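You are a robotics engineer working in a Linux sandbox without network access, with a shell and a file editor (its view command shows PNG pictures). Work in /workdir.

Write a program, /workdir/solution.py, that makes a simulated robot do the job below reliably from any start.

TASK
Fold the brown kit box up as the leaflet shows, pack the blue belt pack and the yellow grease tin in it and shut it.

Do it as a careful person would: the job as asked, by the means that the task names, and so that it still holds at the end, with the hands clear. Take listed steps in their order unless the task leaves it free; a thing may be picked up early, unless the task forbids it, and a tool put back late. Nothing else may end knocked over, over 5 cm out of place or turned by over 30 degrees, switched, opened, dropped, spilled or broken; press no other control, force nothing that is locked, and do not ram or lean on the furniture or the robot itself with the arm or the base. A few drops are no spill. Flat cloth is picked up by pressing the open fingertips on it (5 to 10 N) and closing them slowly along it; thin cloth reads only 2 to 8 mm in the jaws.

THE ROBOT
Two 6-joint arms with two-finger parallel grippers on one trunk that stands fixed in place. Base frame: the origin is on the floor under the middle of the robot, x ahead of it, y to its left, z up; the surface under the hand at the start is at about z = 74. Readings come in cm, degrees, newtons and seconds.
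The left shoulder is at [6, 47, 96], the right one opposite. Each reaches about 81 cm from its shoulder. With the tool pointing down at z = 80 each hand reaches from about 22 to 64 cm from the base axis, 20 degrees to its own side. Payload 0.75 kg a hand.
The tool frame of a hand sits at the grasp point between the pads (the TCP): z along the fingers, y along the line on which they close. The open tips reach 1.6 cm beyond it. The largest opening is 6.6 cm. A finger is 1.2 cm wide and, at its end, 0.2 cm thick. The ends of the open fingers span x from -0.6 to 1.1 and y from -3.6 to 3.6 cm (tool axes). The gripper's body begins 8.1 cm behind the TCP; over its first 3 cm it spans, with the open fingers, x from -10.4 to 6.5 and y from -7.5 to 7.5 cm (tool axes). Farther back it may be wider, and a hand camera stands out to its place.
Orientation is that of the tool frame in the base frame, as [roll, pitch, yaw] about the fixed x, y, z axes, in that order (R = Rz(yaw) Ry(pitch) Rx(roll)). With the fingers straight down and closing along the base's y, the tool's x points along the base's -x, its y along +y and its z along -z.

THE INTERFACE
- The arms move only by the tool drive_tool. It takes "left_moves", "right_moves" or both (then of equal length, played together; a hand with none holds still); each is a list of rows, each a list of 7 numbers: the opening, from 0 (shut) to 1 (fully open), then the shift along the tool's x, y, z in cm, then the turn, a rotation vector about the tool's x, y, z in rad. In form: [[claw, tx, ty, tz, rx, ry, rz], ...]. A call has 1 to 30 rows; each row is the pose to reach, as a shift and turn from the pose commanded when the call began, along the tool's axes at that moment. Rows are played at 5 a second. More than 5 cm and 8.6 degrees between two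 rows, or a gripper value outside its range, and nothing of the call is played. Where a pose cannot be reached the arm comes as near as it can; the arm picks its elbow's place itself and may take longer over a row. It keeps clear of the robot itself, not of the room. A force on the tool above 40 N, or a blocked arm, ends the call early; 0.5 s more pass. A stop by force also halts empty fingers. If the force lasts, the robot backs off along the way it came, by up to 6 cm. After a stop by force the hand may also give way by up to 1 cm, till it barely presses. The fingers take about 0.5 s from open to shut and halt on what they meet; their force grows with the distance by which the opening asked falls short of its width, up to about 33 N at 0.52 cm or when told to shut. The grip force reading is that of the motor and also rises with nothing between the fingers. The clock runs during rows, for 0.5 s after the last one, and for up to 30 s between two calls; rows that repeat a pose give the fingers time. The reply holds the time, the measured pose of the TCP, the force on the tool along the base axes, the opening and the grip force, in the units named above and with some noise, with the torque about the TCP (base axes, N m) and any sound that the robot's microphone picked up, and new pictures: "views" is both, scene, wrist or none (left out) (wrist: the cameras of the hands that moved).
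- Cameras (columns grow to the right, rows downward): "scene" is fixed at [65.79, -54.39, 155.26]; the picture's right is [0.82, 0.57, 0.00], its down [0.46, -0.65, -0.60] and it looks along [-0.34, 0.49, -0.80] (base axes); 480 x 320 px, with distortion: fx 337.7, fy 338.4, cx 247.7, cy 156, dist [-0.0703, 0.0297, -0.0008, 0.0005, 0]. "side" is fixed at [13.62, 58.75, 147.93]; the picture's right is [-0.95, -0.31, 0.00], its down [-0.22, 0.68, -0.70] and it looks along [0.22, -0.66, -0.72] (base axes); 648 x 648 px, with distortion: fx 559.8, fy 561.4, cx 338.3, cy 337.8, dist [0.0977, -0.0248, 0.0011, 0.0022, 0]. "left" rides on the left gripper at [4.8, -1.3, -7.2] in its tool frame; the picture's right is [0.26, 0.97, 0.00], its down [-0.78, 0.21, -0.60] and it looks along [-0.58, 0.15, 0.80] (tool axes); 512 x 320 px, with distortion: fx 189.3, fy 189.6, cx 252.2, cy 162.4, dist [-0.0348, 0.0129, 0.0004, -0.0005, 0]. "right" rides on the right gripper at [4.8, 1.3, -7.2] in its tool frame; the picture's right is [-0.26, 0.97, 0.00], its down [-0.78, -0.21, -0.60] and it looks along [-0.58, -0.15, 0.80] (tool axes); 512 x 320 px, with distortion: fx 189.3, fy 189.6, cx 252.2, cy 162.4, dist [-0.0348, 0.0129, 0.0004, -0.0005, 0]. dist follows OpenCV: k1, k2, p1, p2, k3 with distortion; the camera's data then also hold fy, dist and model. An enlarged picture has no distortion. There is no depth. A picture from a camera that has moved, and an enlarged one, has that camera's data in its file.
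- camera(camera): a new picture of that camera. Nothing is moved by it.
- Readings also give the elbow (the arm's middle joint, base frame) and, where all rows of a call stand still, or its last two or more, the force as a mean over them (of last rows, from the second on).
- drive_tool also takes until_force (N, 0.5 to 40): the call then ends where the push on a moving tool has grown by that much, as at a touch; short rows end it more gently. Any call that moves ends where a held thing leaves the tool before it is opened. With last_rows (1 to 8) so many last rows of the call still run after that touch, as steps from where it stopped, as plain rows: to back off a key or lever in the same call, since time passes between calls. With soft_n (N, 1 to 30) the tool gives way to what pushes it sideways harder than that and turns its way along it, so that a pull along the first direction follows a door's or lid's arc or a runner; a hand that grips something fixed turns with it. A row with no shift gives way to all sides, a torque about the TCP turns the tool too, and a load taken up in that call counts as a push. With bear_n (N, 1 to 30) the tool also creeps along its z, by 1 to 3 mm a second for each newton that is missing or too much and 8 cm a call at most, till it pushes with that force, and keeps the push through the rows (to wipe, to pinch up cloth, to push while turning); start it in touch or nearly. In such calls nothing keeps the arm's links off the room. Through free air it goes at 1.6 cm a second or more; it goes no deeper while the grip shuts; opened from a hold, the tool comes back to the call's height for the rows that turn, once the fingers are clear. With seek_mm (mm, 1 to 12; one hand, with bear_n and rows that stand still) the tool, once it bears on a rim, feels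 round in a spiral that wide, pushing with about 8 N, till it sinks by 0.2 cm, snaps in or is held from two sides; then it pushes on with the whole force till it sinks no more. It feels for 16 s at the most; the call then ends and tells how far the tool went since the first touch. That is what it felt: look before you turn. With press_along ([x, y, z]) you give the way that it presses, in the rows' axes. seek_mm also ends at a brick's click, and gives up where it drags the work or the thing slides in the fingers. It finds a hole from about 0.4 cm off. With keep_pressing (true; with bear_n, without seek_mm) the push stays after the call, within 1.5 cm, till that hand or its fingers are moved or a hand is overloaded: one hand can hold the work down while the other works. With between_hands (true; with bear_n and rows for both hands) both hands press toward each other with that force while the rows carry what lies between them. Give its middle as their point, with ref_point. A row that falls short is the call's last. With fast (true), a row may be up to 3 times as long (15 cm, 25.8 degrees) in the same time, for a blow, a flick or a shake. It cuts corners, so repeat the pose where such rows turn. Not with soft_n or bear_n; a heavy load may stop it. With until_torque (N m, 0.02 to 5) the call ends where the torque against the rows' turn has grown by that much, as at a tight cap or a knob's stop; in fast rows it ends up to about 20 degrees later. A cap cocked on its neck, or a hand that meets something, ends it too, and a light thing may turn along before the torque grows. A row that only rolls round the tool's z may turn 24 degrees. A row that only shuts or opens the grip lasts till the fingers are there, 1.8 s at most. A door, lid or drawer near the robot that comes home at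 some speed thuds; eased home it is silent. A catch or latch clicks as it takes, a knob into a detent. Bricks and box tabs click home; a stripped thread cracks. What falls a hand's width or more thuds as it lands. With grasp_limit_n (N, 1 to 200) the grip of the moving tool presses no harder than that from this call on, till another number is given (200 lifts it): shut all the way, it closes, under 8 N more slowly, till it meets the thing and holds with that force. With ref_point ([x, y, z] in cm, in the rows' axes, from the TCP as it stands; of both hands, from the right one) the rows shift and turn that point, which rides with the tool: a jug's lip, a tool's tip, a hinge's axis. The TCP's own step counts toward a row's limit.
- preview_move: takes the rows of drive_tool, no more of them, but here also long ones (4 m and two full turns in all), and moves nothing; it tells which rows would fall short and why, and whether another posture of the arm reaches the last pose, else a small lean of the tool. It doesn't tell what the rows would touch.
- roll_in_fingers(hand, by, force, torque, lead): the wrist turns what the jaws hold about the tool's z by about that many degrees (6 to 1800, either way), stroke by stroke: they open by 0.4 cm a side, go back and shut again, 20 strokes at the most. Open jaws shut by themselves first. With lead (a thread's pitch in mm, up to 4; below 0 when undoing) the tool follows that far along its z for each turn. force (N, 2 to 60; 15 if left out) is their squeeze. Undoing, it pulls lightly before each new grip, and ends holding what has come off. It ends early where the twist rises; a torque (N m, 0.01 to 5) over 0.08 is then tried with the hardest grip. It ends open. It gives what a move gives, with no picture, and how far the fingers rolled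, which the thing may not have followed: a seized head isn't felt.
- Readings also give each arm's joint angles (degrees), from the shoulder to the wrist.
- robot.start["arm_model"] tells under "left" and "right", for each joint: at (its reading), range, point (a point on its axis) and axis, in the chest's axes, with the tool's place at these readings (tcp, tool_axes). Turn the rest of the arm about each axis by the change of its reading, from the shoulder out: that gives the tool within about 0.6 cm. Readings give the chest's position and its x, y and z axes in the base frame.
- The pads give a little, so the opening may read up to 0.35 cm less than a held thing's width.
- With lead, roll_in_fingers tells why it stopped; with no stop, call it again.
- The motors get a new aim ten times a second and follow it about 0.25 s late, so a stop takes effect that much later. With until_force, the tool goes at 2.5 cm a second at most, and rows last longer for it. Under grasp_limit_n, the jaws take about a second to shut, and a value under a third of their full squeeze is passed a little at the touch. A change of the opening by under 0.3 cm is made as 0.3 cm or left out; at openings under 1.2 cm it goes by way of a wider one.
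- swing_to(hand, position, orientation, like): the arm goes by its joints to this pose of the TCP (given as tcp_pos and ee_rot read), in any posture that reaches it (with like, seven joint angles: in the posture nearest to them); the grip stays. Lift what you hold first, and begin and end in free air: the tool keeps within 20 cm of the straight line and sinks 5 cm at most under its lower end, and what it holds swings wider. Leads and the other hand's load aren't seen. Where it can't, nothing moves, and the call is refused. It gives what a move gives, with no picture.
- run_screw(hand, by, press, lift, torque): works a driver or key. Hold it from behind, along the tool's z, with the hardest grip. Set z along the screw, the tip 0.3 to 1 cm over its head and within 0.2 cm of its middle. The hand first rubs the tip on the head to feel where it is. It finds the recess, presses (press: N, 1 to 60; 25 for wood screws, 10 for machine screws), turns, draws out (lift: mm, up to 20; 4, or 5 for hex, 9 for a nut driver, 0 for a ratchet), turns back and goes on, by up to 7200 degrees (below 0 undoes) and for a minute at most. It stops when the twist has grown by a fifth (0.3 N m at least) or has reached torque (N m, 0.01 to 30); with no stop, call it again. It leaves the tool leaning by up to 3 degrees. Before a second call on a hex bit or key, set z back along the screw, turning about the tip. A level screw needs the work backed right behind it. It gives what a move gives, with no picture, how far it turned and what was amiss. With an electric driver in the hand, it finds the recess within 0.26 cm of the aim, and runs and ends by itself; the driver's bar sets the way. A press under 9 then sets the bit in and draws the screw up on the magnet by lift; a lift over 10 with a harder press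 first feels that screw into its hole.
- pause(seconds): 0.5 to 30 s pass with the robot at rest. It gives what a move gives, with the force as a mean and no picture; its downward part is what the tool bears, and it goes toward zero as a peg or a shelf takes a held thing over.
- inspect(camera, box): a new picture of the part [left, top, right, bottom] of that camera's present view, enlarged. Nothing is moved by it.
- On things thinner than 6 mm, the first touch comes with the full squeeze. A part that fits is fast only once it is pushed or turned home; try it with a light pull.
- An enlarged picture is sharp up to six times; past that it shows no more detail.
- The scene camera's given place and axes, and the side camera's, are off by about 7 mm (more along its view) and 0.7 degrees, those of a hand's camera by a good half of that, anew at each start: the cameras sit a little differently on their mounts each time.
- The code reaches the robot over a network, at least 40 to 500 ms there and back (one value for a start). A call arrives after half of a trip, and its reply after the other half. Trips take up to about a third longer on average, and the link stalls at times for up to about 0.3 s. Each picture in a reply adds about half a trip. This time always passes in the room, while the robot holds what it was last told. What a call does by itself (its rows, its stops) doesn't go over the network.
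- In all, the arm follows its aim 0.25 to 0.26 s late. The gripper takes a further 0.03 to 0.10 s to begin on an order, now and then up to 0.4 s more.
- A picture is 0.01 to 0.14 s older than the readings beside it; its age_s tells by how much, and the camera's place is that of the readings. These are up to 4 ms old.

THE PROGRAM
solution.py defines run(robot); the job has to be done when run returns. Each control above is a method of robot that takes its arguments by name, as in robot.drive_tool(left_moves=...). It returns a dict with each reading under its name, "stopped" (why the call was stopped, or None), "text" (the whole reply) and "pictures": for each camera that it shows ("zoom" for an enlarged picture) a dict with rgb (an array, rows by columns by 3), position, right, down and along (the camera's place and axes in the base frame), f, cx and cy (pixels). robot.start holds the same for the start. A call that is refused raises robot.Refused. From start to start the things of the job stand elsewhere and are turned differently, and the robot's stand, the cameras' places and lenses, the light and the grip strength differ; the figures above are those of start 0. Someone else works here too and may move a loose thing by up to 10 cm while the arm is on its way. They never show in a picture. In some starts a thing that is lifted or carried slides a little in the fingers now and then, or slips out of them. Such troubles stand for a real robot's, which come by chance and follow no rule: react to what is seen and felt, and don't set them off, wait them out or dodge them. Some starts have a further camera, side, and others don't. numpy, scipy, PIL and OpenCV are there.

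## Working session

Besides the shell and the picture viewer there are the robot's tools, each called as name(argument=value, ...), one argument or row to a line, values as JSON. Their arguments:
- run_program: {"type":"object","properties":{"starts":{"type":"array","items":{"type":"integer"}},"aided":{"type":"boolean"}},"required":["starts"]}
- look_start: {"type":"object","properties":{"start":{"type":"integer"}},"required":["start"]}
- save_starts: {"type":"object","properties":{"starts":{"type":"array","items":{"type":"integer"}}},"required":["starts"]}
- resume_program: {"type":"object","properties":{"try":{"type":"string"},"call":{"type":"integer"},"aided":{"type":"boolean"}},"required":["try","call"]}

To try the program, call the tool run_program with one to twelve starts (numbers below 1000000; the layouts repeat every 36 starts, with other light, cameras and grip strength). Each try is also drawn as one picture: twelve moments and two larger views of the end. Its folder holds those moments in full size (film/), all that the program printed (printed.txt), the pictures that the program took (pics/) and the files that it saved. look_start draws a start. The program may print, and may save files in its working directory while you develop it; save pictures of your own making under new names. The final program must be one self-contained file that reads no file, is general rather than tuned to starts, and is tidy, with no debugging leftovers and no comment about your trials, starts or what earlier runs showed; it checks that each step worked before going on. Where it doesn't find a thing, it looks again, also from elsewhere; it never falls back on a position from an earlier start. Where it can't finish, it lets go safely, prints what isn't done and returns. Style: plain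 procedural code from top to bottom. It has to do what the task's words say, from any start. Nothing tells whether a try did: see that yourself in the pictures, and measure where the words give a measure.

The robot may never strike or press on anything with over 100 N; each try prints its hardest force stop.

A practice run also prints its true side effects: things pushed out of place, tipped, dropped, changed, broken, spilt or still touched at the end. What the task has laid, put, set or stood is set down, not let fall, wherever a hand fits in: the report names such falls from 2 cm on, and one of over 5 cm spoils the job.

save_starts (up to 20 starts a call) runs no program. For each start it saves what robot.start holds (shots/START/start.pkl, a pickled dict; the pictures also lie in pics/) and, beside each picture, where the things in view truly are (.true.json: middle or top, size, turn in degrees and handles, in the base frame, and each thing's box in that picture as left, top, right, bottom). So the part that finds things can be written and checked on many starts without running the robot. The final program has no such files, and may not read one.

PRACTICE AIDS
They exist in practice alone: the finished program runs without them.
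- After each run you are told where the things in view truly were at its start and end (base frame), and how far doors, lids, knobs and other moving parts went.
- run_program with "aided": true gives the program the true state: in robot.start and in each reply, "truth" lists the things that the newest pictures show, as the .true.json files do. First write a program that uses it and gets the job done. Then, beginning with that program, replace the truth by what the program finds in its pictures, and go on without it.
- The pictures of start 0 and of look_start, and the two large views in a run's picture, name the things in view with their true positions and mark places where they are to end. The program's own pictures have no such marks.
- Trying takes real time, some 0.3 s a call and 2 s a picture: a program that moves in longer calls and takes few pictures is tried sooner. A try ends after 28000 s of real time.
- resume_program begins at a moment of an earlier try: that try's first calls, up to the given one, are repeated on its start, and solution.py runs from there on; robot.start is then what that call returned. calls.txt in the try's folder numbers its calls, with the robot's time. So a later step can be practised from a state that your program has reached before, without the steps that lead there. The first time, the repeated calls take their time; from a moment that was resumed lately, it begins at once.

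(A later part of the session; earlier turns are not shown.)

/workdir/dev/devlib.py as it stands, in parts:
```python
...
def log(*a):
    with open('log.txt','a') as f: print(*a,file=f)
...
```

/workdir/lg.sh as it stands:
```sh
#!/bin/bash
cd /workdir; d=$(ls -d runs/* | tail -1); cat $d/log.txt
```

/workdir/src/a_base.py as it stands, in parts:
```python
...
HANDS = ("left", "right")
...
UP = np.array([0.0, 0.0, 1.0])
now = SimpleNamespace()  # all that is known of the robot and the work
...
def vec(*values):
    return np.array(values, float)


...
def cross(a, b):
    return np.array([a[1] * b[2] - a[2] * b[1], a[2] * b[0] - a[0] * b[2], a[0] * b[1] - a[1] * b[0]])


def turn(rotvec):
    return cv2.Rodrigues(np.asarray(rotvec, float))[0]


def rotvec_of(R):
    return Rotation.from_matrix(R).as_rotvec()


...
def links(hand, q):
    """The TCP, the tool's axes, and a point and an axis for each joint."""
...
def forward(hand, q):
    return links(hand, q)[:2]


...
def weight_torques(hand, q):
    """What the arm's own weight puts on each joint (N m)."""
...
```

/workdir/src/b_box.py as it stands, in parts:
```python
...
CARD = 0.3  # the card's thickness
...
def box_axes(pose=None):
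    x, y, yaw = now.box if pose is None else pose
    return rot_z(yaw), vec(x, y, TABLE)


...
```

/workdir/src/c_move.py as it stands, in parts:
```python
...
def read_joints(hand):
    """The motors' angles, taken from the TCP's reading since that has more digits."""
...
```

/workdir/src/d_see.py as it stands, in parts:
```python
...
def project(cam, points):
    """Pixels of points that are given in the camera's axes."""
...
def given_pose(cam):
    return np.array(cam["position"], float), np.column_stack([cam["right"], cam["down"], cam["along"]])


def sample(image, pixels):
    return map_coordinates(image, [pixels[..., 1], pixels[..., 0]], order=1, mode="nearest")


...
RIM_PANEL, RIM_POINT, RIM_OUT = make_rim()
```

```bash
cd /workdir; ./lg.sh | cut -c1-130
```

```text
1 l want [8.91 3.71 7.87] is [8.85 3.56 7.86] dq [ 0.1  0.1 -0.1  0.1 -0.2 -0.1] F [-1. -0.  3.] w 6.59 
2 l want [-0.46 -6.76  9.66] is [-0.56 -6.91  9.55] dq [ 0.1  0.2 -0.1 -0.5 -0.3  0.7] F [1. 1. 2.] w 6.59 
3 l want [-3.03  6.75  9.93] is [-3.02  6.82 10.13] dq [-0.1 -0.3  0.2  0.   0.   0.1] F [ 1. -1.  2.] w 6.59 
4 l want [3.57 7.51 7.71] is [3.5  7.52 7.73] dq [ 0.1  0.2 -0.4 -0.2  0.6  0.2] F [-0. -1.  2.] w 6.59 
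5 l want [ 7.48 -3.23  8.63] is [ 7.52 -3.34  8.84] dq [-0.  -0.2  0.1  0.2 -0.3 -0.1] F [ 1. -2.  2.] w 6.59 
6 l want [-5.47  6.29 10.47] is [-5.59  6.46 10.49] dq [-0.  -0.4  0.6  0.  -0.2 -0.5] F [ 0. -1.  1.] w 6.59 
7 l want [ 7.27 -5.23 12.18] is [ 7.44 -5.21 12.24] dq [-0.1 -0.  -0.  -0.  -0.2  0.1] F [ 1. -2.  2.] w 6.59 
8 l want [6.52 7.43 3.95] is [6.6  7.54 3.81] dq [-0.2  0.3 -0.3  0.4  0.3 -0.6] F [ 1. -0.  2.] w 6.59 
9 l want [-4.12  9.01  4.53] is [-4.2   8.95  4.43] dq [ 0.   0.1  0.   0.3 -0.1 -0.3] F [ 0. -0.  3.] w 6.59 
10 l want [9.11 5.25 5.61] is [9.08 5.1  5.5 ] dq [ 0.2  0.3 -0.4 -0.1  0.   0.2] F [ 1. -1.  2.] w 6.59 
11 l want [ 3.75 -1.44  8.99] is [ 3.72 -1.34  9.01] dq [ 0.  -0.4  0.6 -0.1 -0.4 -0.2] F [ 1. -2.  2.] w 6.59 
12 l want [ 1.78 -4.15  7.85] is [ 1.84 -4.4   9.41] dq [ 0.2 -0.4 -2.  -0.3  1.5 -0.3] F [-1.  2.  2.] w 6.59 
13 l want [ 6.39 -0.35  3.64] is [ 6.39 -0.31  3.54] dq [ 0.   0.1 -0.1 -0.1  0.2 -0. ] F [-0. -0.  2.] w 6.59 
14 l want [-0.94 -0.95 11.67] is [-0.76 -0.87 11.65] dq [-0.2  0.  -0.  -0.  -0.  -0. ] F [ 1. -1.  2.] w 6.59 
15 l want [ 0.53 -7.14  8.66] is [ 0.5  -6.96  8.41] dq [-0.1  0.1  0.1 -0.6  0.2  0.5] F [-1.  1.  2.] w 6.59 
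16 l want [ 8.29  7.87 10.65] is [ 8.35  7.78 10.63] dq [-0.   0.   0.   0.2 -0.3 -0.1] F [ 1. -1.  4.] w 6.59 
17 l want [ 0.94 -1.64  5.84] is [ 0.95 -1.68  5.77] dq [-0.   0.1 -0.1  0.1 -0.  -0.1] F [0. 1. 3.] w 6.59 
18 l want [ 2.25 -6.64  7.56] is [ 2.14 -6.35  6.99] dq [-0.1  0.   0.9  0.  -0.1 -0.3] F [-6.  9.  2.] w 6.59 
19 l want [ 1.47 10.43  4.56] is [ 1.45 10.41  4.57] dq [-0.1  0.  -0.1  0.2  0.2 -0. ] F [-2.  0.  2.] w 6.59 
20 l want [10.92 -5.29  8.52] is [10.91 -5.46  8.7 ] dq [-0.  -0.1 -0.1  0.2 -0.3 -0.3] F [-2.  4.  3.] w 6.59 
21 l want [ 4.76 -2.63  6.94] is [ 4.79 -2.68  7.1 ] dq [ 0.  -0.2  0.  -0.1 -0.1  0.3] F [ 1. -1.  2.] w 6.59 
22 l want [ 1.35 -5.73  7.67] is [ 1.45 -5.76  7.71] dq [ 0.   0.  -0.2 -0.5 -0.   0.6] F [ 1. -1.  3.] w 6.59 
[-0.01 -0.09 -0.07 -0.02 -0.14 -0.05] [0.22 0.64 0.48 0.27 0.06 0.52]
1 r want [-8.01 -0.17 10.66] is [-8.   -0.19 10.55] dq [-0.   0.1  0.   0.2 -0.1 -0.5] F [-0. -0.  2.] w 6.59 
2 r want [ 4.48  4.34 10.51] is [ 4.54  4.2  10.33] dq [-0.1  0.5 -0.8 -0.1  0.7  0. ] F [-5. -6.  1.] w 6.59 
3 r want [7.63 5.39 9.29] is [ 7.8   5.44 10.14] dq [-0.1 -1.3  1.2  0.1 -0.9 -0.1] F [-1. -1.  1.] w 6.59 
4 r want [7.95 0.33 5.85] is [8.1  0.49 6.49] dq [ 0.1 -0.6 -0.1 -0.3 -0.1  0. ] F [0. 1. 2.] w 6.59 
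5 r want [0.65 3.8  6.23] is [0.52 3.74 6.37] dq [ 0.1 -0.4  0.5 -0.3 -0.1  0.6] F [1. 0. 3.] w 6.59 
6 r want [ 7.57 -3.11  7.47] is [ 7.48 -3.31  7.27] dq [-0.1  0.2  0.  -0.2  0.4  0.3] F [-7. -4.  2.] w 6.59 
7 r want [3.45 6.39 6.91] is [3.45 6.55 7.13] dq [ 0.2 -0.4  0.5  0.2 -0.8  0. ] F [1. 0. 2.] w 6.59 
8 r want [ 2.25 -1.05  7.69] is [ 2.33 -0.94  7.63] dq [ 0.   0.3 -0.2 -0.7  0.   0.7] F [0. 1. 3.] w 6.59 
9 r want [-3.09 -4.57  5.17] is [-3.24 -4.53  5.18] dq [ 0.1 -0.2  0.4  0.1 -0.2 -0.4] F [-7. -4.  2.] w 6.59 
10 r want [-0.24  2.07 11.1 ] is [-0.27  2.44 11.11] dq [ 0.2  0.5 -1.   0.5  0.4 -0.2] F [1. 0. 3.] w 6.59 
11 r want [7.47 3.03 9.8 ] is [ 7.62  2.86 10.01] dq [-0.2 -0.2  0.1  0.1  0.1 -0.1] F [1. 1. 2.] w 6.59 
12 r want [ 2.93 -3.32  5.5 ] is [ 3.23 -3.19  5.77] dq [-0.2  0.  -0.6 -0.1  0.  -0.3] F [-1. -2.  3.] w 6.59 
13 r want [ 8.   -3.    3.87] is [ 7.96 -2.94  4.07] dq [ 0.  -0.3  0.2  0.1 -0.1 -0. ] F [1. 1. 2.] w 6.59 
14 r want [-2.28  7.27  3.61] is [-2.34  7.39  3.62] dq [ 0.1 -0.   0.   0.1 -0.2  0. ] F [-0. -1.  3.] w 6.59 
15 r want [ 7.27 -4.71  7.2 ] is [ 7.3  -4.6   7.21] dq [ 0.   0.3 -0.6  0.3  0.5 -0.3] F [0. 1. 3.] w 6.59 
16 r want [ 0.21 -3.24  5.56] is [ 0.38 -3.35  5.5 ] dq [-0.2  0.1 -0.  -0.2 -0.1  0.1] F [2. 0. 2.] w 6.59 
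17 r want [-3.18 -2.06 10.31] is [-3.3  -2.   10.29] dq [ 0.2 -0.2  0.3 -0.1 -0.3  0.2] F [1. 1. 2.] w 6.59 
18 r want [-2.82 -0.98  4.58] is [-2.97 -1.02  4.52] dq [ 0.1 -0.2  0.5 -0.1 -0.3 -0.2] F [ 1. -0.  2.] w 6.59 
19 r want [-1.49 -1.21 11.12] is [-1.33 -1.27 11.22] dq [-0.2  0.  -0.2  0.   0.1 -0.3] F [1. 0. 2.] w 6.59 
20 r want [5.34 2.49 7.35] is [5.32 2.41 7.38] dq [-0.1 -0.6  1.1  0.2 -0.7 -0.2] F [0. 1. 2.] w 6.59 
21 r want [-4.77  3.09 11.64] is [-4.71  3.25 11.68] dq [ 0.   0.3 -0.6  0.1  0.3  0. ] F [1. 0. 2.] w 6.59 
22 r want [-1.66 -3.1  11.62] is [-1.79 -3.21 11.35] dq [-0.1  0.1  0.4  0.4 -0.1 -0.5] F [1. 1. 2.] w 6.59 
[-0.01 -0.12  0.23  0.1  -0.23 -0.3 ] [0.19 0.84 0.24 0.04 0.07 0.13]
```

```bash
cd /workdir; cat > dev/t8.py <<'E'
import glob
for f in sorted(glob.glob('src/[a-d]_*.py')): exec(open(f).read())
exec(open('dev/devlib.py').read())
def fit(cam,p0,R0,piv):
    im=cam['rgb'].astype(np.float32); br=cv2.GaussianBlur(im[...,0]-im[...,2],(0,0),0.7); lum=im.max(2)
    B,O=box_axes(); P=O+(RIM_POINT+UP*CARD/2)@B.T; N=RIM_OUT@B.T; T=np.cross(N,UP)
    def pix(x,P):
        R=turn(np.radians(x[3:])); return project(cam,(P-(piv+R@(p0-piv)+x[:3]))@(R@R0))
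    x=np.zeros(6)
    for rad in (22,14,10,6,4,3,2):
        u=pix(x,P); t=pix(x,P+T*.05)-u; n=np.column_stack([t[:,1],-t[:,0]]); n/=np.linalg.norm(n,axis=1)[:,None]+1e-9
        o=((pix(x,P+N*.3)-u)*n).sum(1); n*=np.sign(o)[:,None]
        ok=(u[:,0]>3)&(u[:,0]<508)&(u[:,1]>3)&(u[:,1]<316)&((P-p0)@R0[:,2]>3)
        slit=((np.abs(np.abs(RIM_POINT[:,0])-9.4)<.2)&(np.abs(RIM_OUT[:,0])>.9))|(RIM_PANEL==0)
        ok&=~slit|(np.abs(o)>2.5)&(rad<8)
        s=np.arange(-rad-1,rad+1.01,0.5); pr=sample(br,u[:,None]+n[:,None]*s[None,:,None])
        g=pr[:,:-4]-pr[:,4:]; k=g.argmax(1); i=np.arange(len(k)); ok&=g[i,k]>8
        km=np.clip(k,1,g.shape[1]-2); off=0.5*(g[i,km-1]-g[i,km+1])/(g[i,km-1]-2*g[i,km]+g[i,km+1]-1e-6)
        e=u+n*(s[2:-2][k]+0.5*np.clip(off,-1,1))[:,None]
        ok&=(sample(lum,e+n*6)>45)|slit
        r=least_squares(lambda y: np.r_[((pix(y,P[ok])-e[ok])*n[ok]).sum(1),y[:3]/1,y[3:]/4],x,loss='cauchy',f_scale=max(0.4,rad/5)); x=r.x
    return x,ok.sum(),np.median(np.abs(r.fun[:-6])),r.jac.T@r.jac
if __name__=='__main__':
  allout=[]
  now.box,data=pickle.load(open('runs/009_start25/data.pkl','rb'))
  sets=[(now.box,data)]
  L=pickle.load(open('runs/007_start8/log.pkl','rb')); d2=[]
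  for h,p,R,r,pics in L:
      if h in pics: now.reading=r; d2.append((h,read_joints(h),np.zeros(6),pics[h]))
  sets.append((vec(42.3,4.6,np.arctan2(44.9-37.7,33.7+11.5)),d2))
  for now.box,data in sets:
    out=[]
    for h,q,dr,cam in data:
        p,R=forward(h,q); p0,R0=given_pose(cam); x,n,res,H=fit(cam,p0,R0,p)
        out.append((h,q,dr,x,n,res,H,R.T@(p0-p),R.T@R0))
    allout.append(out)
  pickle.dump(allout,open('v/cal.pkl','wb'))
  for h in HANDS: print(h,np.mean([o[7] for o in allout[0] if o[0]==h],0),np.mean([o[8] for o in allout[0] if o[0]==h],0).T.round(4).tolist())
E
python3 dev/t8.py; cat > dev/t9.py <<'E'
exec(open('dev/t8.py').read().split("if __name__")[0])
for out in pickle.load(open('v/cal.pkl','rb')):
 for h in HANDS:
  O=[o for o in out if o[0]==h]
  def res(y,raw=False):
        r=[]
        for _,q,dr,x,n,rs,H,cam,_ in O:
            p,R=forward(h,q); t=weight_torques(h,q); dq=y[:6]
            pt,Rt=forward(h,q+np.radians(dq)); Rm=turn(np.radians(y[9:12]))
            pp=pt+Rt@(cam+y[6:9]-Rm@cam); RR=Rt@Rm
            e=np.r_[x[:3]-(pp-p),x[3:]-np.degrees(rotvec_of(RR@R.T))]
            C=np.linalg.inv(H)*1.0+np.diag([.05]*3+[.15]*3)**2
            if raw:
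                _,_,pts,ax=links(h,q); J=np.vstack([np.radians(np.cross(ax,p-pts)).T,ax.T])
                dj=np.linalg.solve(J.T@np.linalg.inv(C)@J+np.eye(6)/1.0,J.T@np.linalg.inv(C)@e)
                print(n,'%.2f'%rs,e[:3],e[3:].round(1),'dj',dj.round(1),'G',t[3:],'dr',dr[3:].round().astype(int),np.degrees(q).round().astype(int))
            r.append(np.linalg.solve(np.linalg.cholesky(C),e))
        return np.r_[np.ravel(r),y[:6]/2,y[6:9]/0.3,y[9:12]/0.4]
  r=least_squares(res,np.zeros(12),loss='soft_l1'); print(h,r.x,'rms',r.fun.std())
  if len(O)==22: res(r.x,True)
E
python3 dev/t9.py
```

```text
left [ 4.83 -1.29 -7.17] [[0.2565, 0.9666, 0.0002], [-0.7753, 0.2059, -0.5971], [-0.5772, 0.153, 0.8022]]
right [ 4.8   1.3  -7.28] [[-0.2551, 0.9669, 0.0004], [-0.7756, -0.2044, -0.5972], [-0.5774, -0.1527, 0.8021]]
left [ 0.9   0.37 -0.49 -3.18  0.51  3.35  0.31 -0.29 -0.09  0.1  -0.11 -0.06] rms 1.0654911184659088
58 0.13 [ 0.18  0.31 -0.04] [-1.   0.4 -1.4] dj [ 0.   0.1 -0.  -0.2 -0.1 -0.1] G [ 0.3   0.12 -0.03] dr [-1 -1  1] [ 56  42  79 -46  42  42]
106 0.10 [-0.15 -0.09 -0.04] [ 0.5 -0.1  0.3] dj [ 0.2  0.1 -0.1  0.1  0.3 -0.2] G [ 0.28  0.11 -0.  ] dr [-1 -1  1] [ 66  42  80 -58  30  75]
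161 0.18 [-0.06  0.09  0.07] [0.1 0.  0.1] dj [-0.  -0.2  0.2 -0.1  0.1  0.2] G [-0.1   0.1   0.02] dr [ 1 -1 -1] [49 34 80 12 63 12]
93 0.10 [-0.01 -0.11  0.09] [0.2 0.  0.3] dj [ 0.1 -0.1 -0.1 -0.1 -0.   0.5] G [-0.34 -0.19 -0.03] dr [ 1 -1 -1] [ 33  48  67  39  76 108]
192 0.15 [ 0.   -0.03 -0.01] [ 0.1  0.1 -0.1] dj [ 0.   0.1 -0.2  0.   0.2 -0. ] G [-0.1   0.14  0.01] dr [ 1 -1 -1] [ 45  59  37  15  70 105]
146 0.12 [-0.06 -0.11  0.13] [ 0.1 -0.1  0.3] dj [ 0.2 -0.2 -0.  -0.1 -0.1  0.5] G [-0.24 -0.11 -0.01] dr [ 1 -1 -1] [44 35 83 31 68 95]
138 0.17 [-0.03 -0.11  0.09] [ 0.1  0.1 -0. ] dj [ 0.1 -0.  -0.2 -0.1  0.1  0.3] G [-0.32  0.25 -0.  ] dr [ 1 -1 -1] [ 45  54  43  25  62 -60]
115 0.08 [ 0.02 -0.   -0.03] [ 0.5 -0.4  0.2] dj [ 0.1  0.  -0.1 -0.3  0.3  0.2] G [0.17 0.11 0.02] dr [-1 -1  1] [ 49  41  82 -16  43 121]
138 0.15 [-0.05 -0.21  0.05] [0.4 0.1 0.3] dj [ 0.3  0.2 -0.5 -0.5  0.5  0.9] G [-0.08  0.23  0.  ] dr [ 1 -1 -1] [ 51  30 101  10  36 -29]
141 0.10 [ 0.   -0.03 -0.03] [0.3 0.2 0.1] dj [ 0.1  0.1 -0.2 -0.2  0.2  0.4] G [-0.23 -0.   -0.01] dr [ 1 -1 -1] [ 35  50  64  30  60 116]
94 0.11 [ 0.23  0.03 -0.04] [-0.2  0.4 -0. ] dj [-0.2  0.3 -0.3  0.3  0.2 -0.2] G [-0.25  0.16  0.05] dr [ 1 -1 -1] [43 46 67 35 53 22]
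126 0.12 [0.24 0.01 0.03] [-0.   0.7 -0.1] dj [-0.2  0.1 -0.1  0.3  0.1 -0.4] G [0.04 0.14 0.01] dr [-1 -1 -1] [55 65 21  2 87 47]
70 0.12 [ 0.02  0.29 -0.04] [-0.2 -0.2 -0.7] dj [-0.1  0.1  0.  -0.1 -0.1 -0.2] G [ 0.1   0.33 -0.01] dr [-1 -1  1] [ 53  48  71 -16  37  12]
190 0.18 [-0.21 -0.01 -0.08] [ 0.1 -0.5 -0. ] dj [ 0.3 -0.1  0.4 -0.6 -0.4  0.6] G [0.09 0.24 0.03] dr [ 0 -1  1] [56 36 75 -2 49 87]
84 0.10 [ 0.09 -0.01 -0.04] [ 0.  0. -0.] dj [-0.   0.1 -0.1 -0.  -0.   0. ] G [-0.24  0.16  0.03] dr [ 1 -1 -1] [ 49  44  77  55  30 -45]
213 0.13 [ 0.07 -0.11  0.03] [0.1 0.2 0.2] dj [ 0.1  0.2 -0.4  0.   0.1  0.4] G [-0.38 -0.11 -0.  ] dr [ 1 -1 -1] [29 50 60 42 78 75]
97 0.18 [0.2  0.03 0.02] [ 0.   0.2 -0.2] dj [-0.2  0.1 -0.3  0.2  0.1 -0.5] G [0.07 0.39 0.01] dr [-1 -1  1] [56 40 82 -8 29 34]
212 0.24 [ 0.02 -0.02 -0.34] [0.2 0.  0.3] dj [ 0.1  0.4 -0.1 -0.2 -0.2  0.3] G [-0.14  0.06 -0.01] dr [ 1 -1 -1] [ 50  66  28  16  77 134]
146 0.13 [-0.03 -0.22  0.1 ] [0.3 0.2 0.3] dj [ 0.3  0.1 -0.4 -0.4  0.3  0.9] G [-0.21  0.09  0.01] dr [ 1 -1 -1] [ 40  35  94  26  45 -57]
54 0.11 [ 0.46  0.39 -0.01] [-1.   1.8 -1.4] dj [-0.   0.   0.  -0.1 -0.1 -0.3] G [ 0.4   0.19 -0.01] dr [-1 -1  1] [ 59  58  48 -43  51  59]
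112 0.17 [ 0.08  0.02 -0.  ] [ 0.  0. -0.] dj [-0.1  0.  -0.1 -0.   0.1 -0. ] G [-0.19  0.29  0.01] dr [ 1 -1 -1] [ 47  43  79  38  28 -45]
136 0.17 [-0.01 -0.01 -0.  ] [0.2 0.  0.1] dj [ 0.   0.  -0.  -0.3 -0.   0.3] G [-0.29  0.13 -0.01] dr [ 1 -1 -1] [ 48  44  78  52  31 -88]
right [ 0.58 -0.19  0.13  0.29 -1.25  1.31  0.33 -0.15 -0.05 -0.18 -0.35  0.07] rms 1.8646782687403798
233 0.16 [-0.07  0.04  0.06] [ 0.4 -0.2  0.2] dj [ 0.1 -0.1  0.1  0.5 -0.2 -0.6] G [-0.09  0.24  0.04] dr [ 1 -1 -1] [ 55  25 103  38  27  56]
141 0.11 [ 0.03 -0.13  0.03] [-0.   0.2 -0.3] dj [-0.1 -0.1  0.1  0.1  0.2  0.1] G [0.31 0.16 0.01] dr [-1 -1  1] [ 61  59  35 -21  74  72]
139 0.11 [ 0.16 -0.22 -0.11] [0.1 0.3 0.1] dj [-0.3  0.   0.1  0.4  0.1 -0.4] G [0.08 0.24 0.03] dr [ 1 -1  1] [52 62 30  0 68 96]
155 0.10 [-0.2  -0.26 -0.  ] [ 0.1 -0.6 -0.1] dj [ 0.  -0.7  1.6 -0.1 -0.9 -0.3] G [-0.22  0.2   0.01] dr [ 1 -1 -1] [ 45  62  35  16  71 -29]
100 0.11 [0.39 0.03 0.18] [0.2 0.9 0.7] dj [-0.2 -0.1 -0.   0.3 -0.5 -0.4] G [0.26 0.01 0.03] dr [-1 -1  1] [ 64  41  88 -63  25 119]
140 0.10 [ 0.01 -0.18 -0.28] [ 0.3 -0.6  0.2] dj [-0.2  0.1  0.2  0.1 -0.1 -0.6] G [-0.34  0.07  0.05] dr [ 1 -1 -1] [36 55 54 38 67 16]
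134 0.14 [0.18 0.26 0.14] [-0.4  0.7 -0.4] dj [-0.1  0.3 -0.8  0.   0.7  0.4] G [-0.14  0.26  0.04] dr [ 1 -1 -1] [50 51 61 28 44 74]
117 0.08 [ 0.45  0.35 -0.27] [0.6 0.1 0.7] dj [-0.1  0.4 -0.6  0.  -0.3  0. ] G [ 0.18 -0.02 -0.05] dr [-1 -1  1] [ 61  36  96 -75  24  45]
152 0.18 [-0.09 -0.03 -0.02] [ 0.5 -0.3  0.2] dj [-0.  -0.2  0.5  0.2 -0.4 -0.7] G [-0.35 -0.17  0.02] dr [ 1 -1 -1] [39 52 66 39 77 36]
105 0.09 [0.42 0.07 0.07] [0.4 0.8 0.3] dj [-0.3  0.3 -0.3  0.3 -0.5 -0.3] G [ 0.33  0.14 -0.04] dr [-1 -1  1] [ 67  41  74 -41  51  28]
171 0.19 [ 0.26 -0.29 -0.13] [0.5 0.6 0.2] dj [-0.5  0.4 -0.4  0.8  0.6 -0.6] G [-0.27  0.15  0.03] dr [ 1 -1 -1] [41 52 56 39 54 73]
80 0.14 [ 1.98 -1.38 -1.7 ] [ 0.1 -3.4 -1. ] dj [-2.3  3.1 -1.9 -2.8  0.5  2.7] G [ 0.41 -0.25  0.04] dr [-1 -1  1] [ 65  44  86 -69  47 153]
139 0.12 [-0.01 -0.06 -0.06] [-0.  -0.2 -0.1] dj [ 0.  -0.   0.2 -0.2 -0.2  0.3] G [0.03 0.31 0.02] dr [ 1 -1 -1] [47 49 66  1 45 36]
115 0.15 [-0.04 -0.    0.03] [0.5 0.1 0.3] dj [-0.1 -0.1  0.3  0.5 -0.2 -0.6] G [-0.11  0.18  0.02] dr [ 1 -1 -1] [55 55 56 20 55 73]
121 0.15 [-0.02 -0.19  0.02] [0.3 0.4 0.2] dj [-0.3 -0.3  0.5  0.5 -0.4 -0.5] G [0.31 0.07 0.04] dr [-1 -1  1] [ 55  44  73 -32  47 142]
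151 0.12 [-0.    0.12 -0.15] [ 0.3 -0.2 -0. ] dj [ 0.1  0.3 -0.2 -0.2 -0.2  0.4] G [ 0.26  0.1  -0.03] dr [-1 -1  1] [ 62  40  86 -41  42  37]
207 0.17 [ 0.07 -0.11 -0.12] [0.5 0.5 0. ] dj [-0.3  0.2  0.1  0.7  0.1 -0.6] G [-0.26 -0.06 -0.  ] dr [ 1 -1 -1] [45 44 67 31 72 80]
157 0.14 [-0.01 -0.02 -0.03] [0.5 0.4 0.1] dj [-0.2 -0.   0.2  0.8 -0.2 -0.7] G [-0.01  0.1   0.01] dr [ 1 -1 -1] [53 43 76  9 52 96]
152 0.08 [-0.19 -0.01  0.02] [ 0.3 -0.1 -0.1] dj [ 0.2 -0.2  0.3 -0.2  0.   0.5] G [ 0.32 -0.07 -0.06] dr [-1 -1  1] [ 69  33  94 -65  43  23]
189 0.11 [-0.25 -0.3   0.04] [ 0.3 -0.8 -0.2] dj [-0.  -0.9  1.9  0.1 -1.  -0.8] G [-0.39  0.11  0.02] dr [ 1 -1 -1] [ 43  60  41  32  70 -51]
177 0.08 [-0.21 -0.11  0.12] [ 0.3 -0.5 -0.1] dj [ 0.1 -0.7  1.1  0.  -0.7 -0.2] G [-0.29  0.12  0.03] dr [ 1 -1 -1] [ 52  44  62  26  68 -20]
203 0.14 [-0.02 -0.01  0.03] [-0.  -0.3  0.1] dj [ 0.  -0.1  0.1 -0.1 -0.1 -0.1] G [-0.27  0.05  0.05] dr [ 1 -1 -1] [41 32 92 49 46 18]
left [-1.32 -0.23 -0.34  3.13  1.46 -1.07 -0.43  0.29  0.4   0.42  0.12  0.02] rms 0.7800419838711711
right [-0.34 -0.45  0.73  1.23 -1.01 -3.72 -0.08  0.17 -0.24 -0.12 -0.14 -0.1 ] rms 0.6777691926931083
```

```bash
cd /workdir; ls; ls src dev runs; cat mk.sh lg.sh; cat src/a_base.py src/b_box.py
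```

```text
__pycache__
dev
lg.sh
mk.sh
pics
runs
shots
solution.py
src
start0
v
dev:
devlib.py
e1.py
e2.py
e3.py
e4.py
e5.py
e6.py
geo.py
kin.py
lib0.py
lib1.py
mont.py
ortho.py
sheet.py
summ.py
t1.py
t2.py
t3.py
t4.py
t5.py
t6.py
t7.py
t8.py
t9.py
util.py

runs:
003_start2
004_start3
005_start4
006_start23
007_start8
008_start23
009_start25

src:
a_base.py
b_box.py
c_move.py
d_see.py
#!/bin/bash
cd /workdir; cat src/[a-y]_*.py dev/devlib.py "$@" > solution.py; python3 -m py_compile solution.py
#!/bin/bash
cd /workdir; d=$(ls -d runs/* | tail -1); cat $d/log.txt
"""Fold the kit box, pack the belt pack and the grease tin in it, and shut it.

Lengths are in cm. The box frame has its origin under the middle of the box's
floor, x toward the right side wall, y toward the lid and z up.
"""
from types import SimpleNamespace

import cv2
import numpy as np
from scipy.ndimage import map_coordinates
from scipy.optimize import least_squares
from scipy.spatial.transform import Rotation

TABLE = 74.0
HANDS = ("left", "right")
SIGN = {"left": -1, "right": 1}
UP = np.array([0.0, 0.0, 1.0])

now = SimpleNamespace()  # all that is known of the robot and the work


class Trouble(Exception):
    """A step that could not be done."""


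# ---------------------------------------------------------------- small geometry

def vec(*values):
    return np.array(values, float)


def unit(v):
    v = np.asarray(v, float)
    return v / np.linalg.norm(v)


def cross(a, b):
    return np.array([a[1] * b[2] - a[2] * b[1], a[2] * b[0] - a[0] * b[2], a[0] * b[1] - a[1] * b[0]])


def turn(rotvec):
    return cv2.Rodrigues(np.asarray(rotvec, float))[0]


def rotvec_of(R):
    return Rotation.from_matrix(R).as_rotvec()


def rot_y(a):
    c, s = np.cos(a), np.sin(a)
    return np.array([[c, 0, s], [0, 1, 0], [-s, 0, c]])


def rot_z(a):
    c, s = np.cos(a), np.sin(a)
    return np.array([[c, -s, 0], [s, c, 0], [0, 0, 1]])


def frame(z, y):
    """Axes with this z, and y as near to the given one as can be."""
    z = unit(z)
    y = unit(np.asarray(y, float) - z * (z @ y))
    return np.column_stack([cross(y, z), y, z])


def leaning(tilt, heading):
    """A direction that leans from straight down toward a heading (degrees)."""
    t, h = np.radians([tilt, heading])
    return vec(np.sin(t) * np.cos(h), np.sin(t) * np.sin(h), -np.cos(t))


# ---------------------------------------------------------------- the arms' geometry

UPPER, BEND, FORE, HAND = 30.585, np.arctan2(5.955, 30), 30.0, 19.97
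Q_LOW = np.radians([-175, -104, 2, -175, -105, -175])
Q_HIGH = np.radians([175, 70, 178, 175, 126, 175])
OPENING = 6.6
TIP = vec(0.25, 0, 1.6)  # the end of the shut fingers, in tool axes


def shoulder(hand):
    return vec(6, -47 * SIGN[hand], 96)


def links(hand, q):
    """The TCP, the tool's axes, and a point and an axis for each joint."""
    s, base = SIGN[hand], shoulder(hand)
    waist = rot_z(s * q[0])
    elbow = base + waist @ rot_y(q[1] + BEND)[:, 2] * UPPER
    fore = waist @ rot_y(q[1] + q[2])
    wrist = elbow + fore[:, 2] * FORE
    rolled = fore @ rot_z(s * q[3])
    R = rolled @ rot_y(q[4]) @ rot_z(s * q[5])
    points = np.array([base, base, elbow, wrist, wrist, wrist])
    axes = np.array([s * UP, waist[:, 1], waist[:, 1], s * fore[:, 2], rolled[:, 1], s * R[:, 2]])
    return wrist + R[:, 2] * HAND, R, points, axes


def forward(hand, q):
    return links(hand, q)[:2]


def inverse(hand, p, R, like=None):
    """The joint angles for a pose (the wrist as in `like`, else bent down), or None."""
    s = SIGN[hand]
    w = p - R[:, 2] * HAND - shoulder(hand)
    d = np.linalg.norm(w)
    if d > UPPER + FORE - 0.01 or d < 8:
        return None
    waist = np.arctan2(w[1], w[0])
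    lift = np.arccos(w[2] / d) - np.arccos((UPPER ** 2 + d * d - FORE ** 2) / (2 * UPPER * d)) - BEND
    elbow = np.pi + BEND - np.arccos((UPPER ** 2 + FORE ** 2 - d * d) / (2 * UPPER * FORE))
    M = (rot_z(waist) @ rot_y(lift + elbow)).T @ R
    ways = [vec(s * waist, lift, elbow, s * np.arctan2(k * M[1, 2], k * M[0, 2]),
                k * np.arccos(np.clip(M[2, 2], -1, 1)), s * np.arctan2(k * M[2, 1], -k * M[2, 0]))
            for k in ((1,) if like is None else (1, -1))]
    return ways[0] if like is None else min(ways, key=lambda q: np.abs(q - like).sum())


def joint_torques(hand, q, force, at=TIP):
    """What a force (N) at a point of the tool asks of each joint (N m)."""
    p, R, points, axes = links(hand, q)
    return np.cross(axes, p + R @ at - points) @ force / 100


def weight_torques(hand, q):
    """What the arm's own weight puts on each joint (N m)."""
    _, R, points, axes = links(hand, q)
    base, elbow, wrist = points[0], points[2], points[3]
    masses = [(0.8, base + 0.7 * (elbow - base), 2), (0.8, elbow + 0.55 * (wrist - elbow), 3),
              (0.85, wrist + R @ vec(-1, 0, 8.5), 6)]
    torque = np.zeros(6)
    for mass, centre, carried_by in masses:
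        torque[:carried_by] -= np.cross(axes, centre - points)[:carried_by, 2] * mass * 0.0981
    return torque


# ---------------------------------------------------------------- the box's geometry

CARD = 0.3  # the card's thickness


def make_panels():
    """Each panel of the flat blank: what it hangs on, its crease, the way out from it, its outline."""
    panels = {}

    def add(name, parent, pivot, out, outline):
        outline = np.array(outline, float)
        if np.sum(outline[:, 0] * np.roll(outline[:, 1], -1) - outline[:, 1] * np.roll(outline[:, 0], -1)) < 0:
            outline = outline[::-1]
        panels[name] = SimpleNamespace(parent=parent, pivot=vec(*pivot, CARD / 2), out=vec(*out, 0),
                                       axis=vec(out[1], -out[0], 0), outline=outline)

    def strip(y0, x0, y1, x1):
        return [(x0, y0), (x1, y1), (-x1, y1), (-x0, y0)]

    add("floor", None, (0, 0), (0, 1), strip(-7.66, 9.15, 7.65, 9.15))
    add("front", "floor", (0, -7.66), (0, -1), strip(-7.66, 9.25, -12.96, 9.25))
    add("top", "front", (0, -12.96), (0, -1), strip(-12.96, 8.9, -13.64, 8.9))
    add("inner", "top", (0, -13.64), (0, -1), strip(-13.64, 8.87, -18.85, 8.6))
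    add("back", "floor", (0, 7.65), (0, 1), strip(7.65, 9.2, 12.96, 9.2))
    add("lid", "back", (0, 12.96), (0, 1), strip(12.96, 8.75, 27.25, 8.75))
    add("flap", "lid", (0, 27.25), (0, 1), strip(27.25, 8.25, 31.7, 7.05))
    ear = [(9.55, 7.32), (14.32, 7.32), (14.32, 11.27), (13.3, 13.25), (9.55, 13.25)]
    wing = [(8.7, 13.5), (9.65, 13.73), (10.53, 14.3), (11.43, 15.27), (12.38, 16.73), (13.25, 18.48),
            (13.25, 24.8), (8.7, 26.6)]
    for s in (1, -1):
        add(("side", s), "floor", (9.15 * s, 0), (s, 0),
            [(9.15 * s, -7.32), (14.5 * s, -7.32), (14.5 * s, 7.32), (9.15 * s, 7.32)])
        for end in (1, -1):
            add(("ear", s, end), ("side", s), (11.9 * s, 7.32 * end), (0, end), [(x * s, y * end) for x, y in ear])
        add(("wing", s), "lid", (8.7 * s, 20), (s, 0), [(x * s, y) for x, y in wing])
    return panels


PANELS = make_panels()


def placements(angles):
    """For each panel the turn and shift that take it from the flat blank to its folded place."""
    placed = {"floor": (np.eye(3), np.zeros(3))}
    for name, panel in PANELS.items():
        if panel.parent:
            R, t = placed[panel.parent]
            fold = turn(panel.axis * np.radians(angles[name]))
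            placed[name] = R @ fold, t + R @ (panel.pivot - fold @ panel.pivot)
    return placed


def box_axes(pose=None):
    x, y, yaw = now.box if pose is None else pose
    return rot_z(yaw), vec(x, y, TABLE)


def world(x, y, z):
    """A point of the box frame in the base frame."""
    R, t = box_axes()
    return t + R @ vec(x, y, z)


def way(x, y, z):
    """A direction of the box frame in the base frame."""
    return box_axes()[0] @ vec(x, y, z)


def in_box(p):
    R, t = box_axes()
    return (p - t) @ R
```

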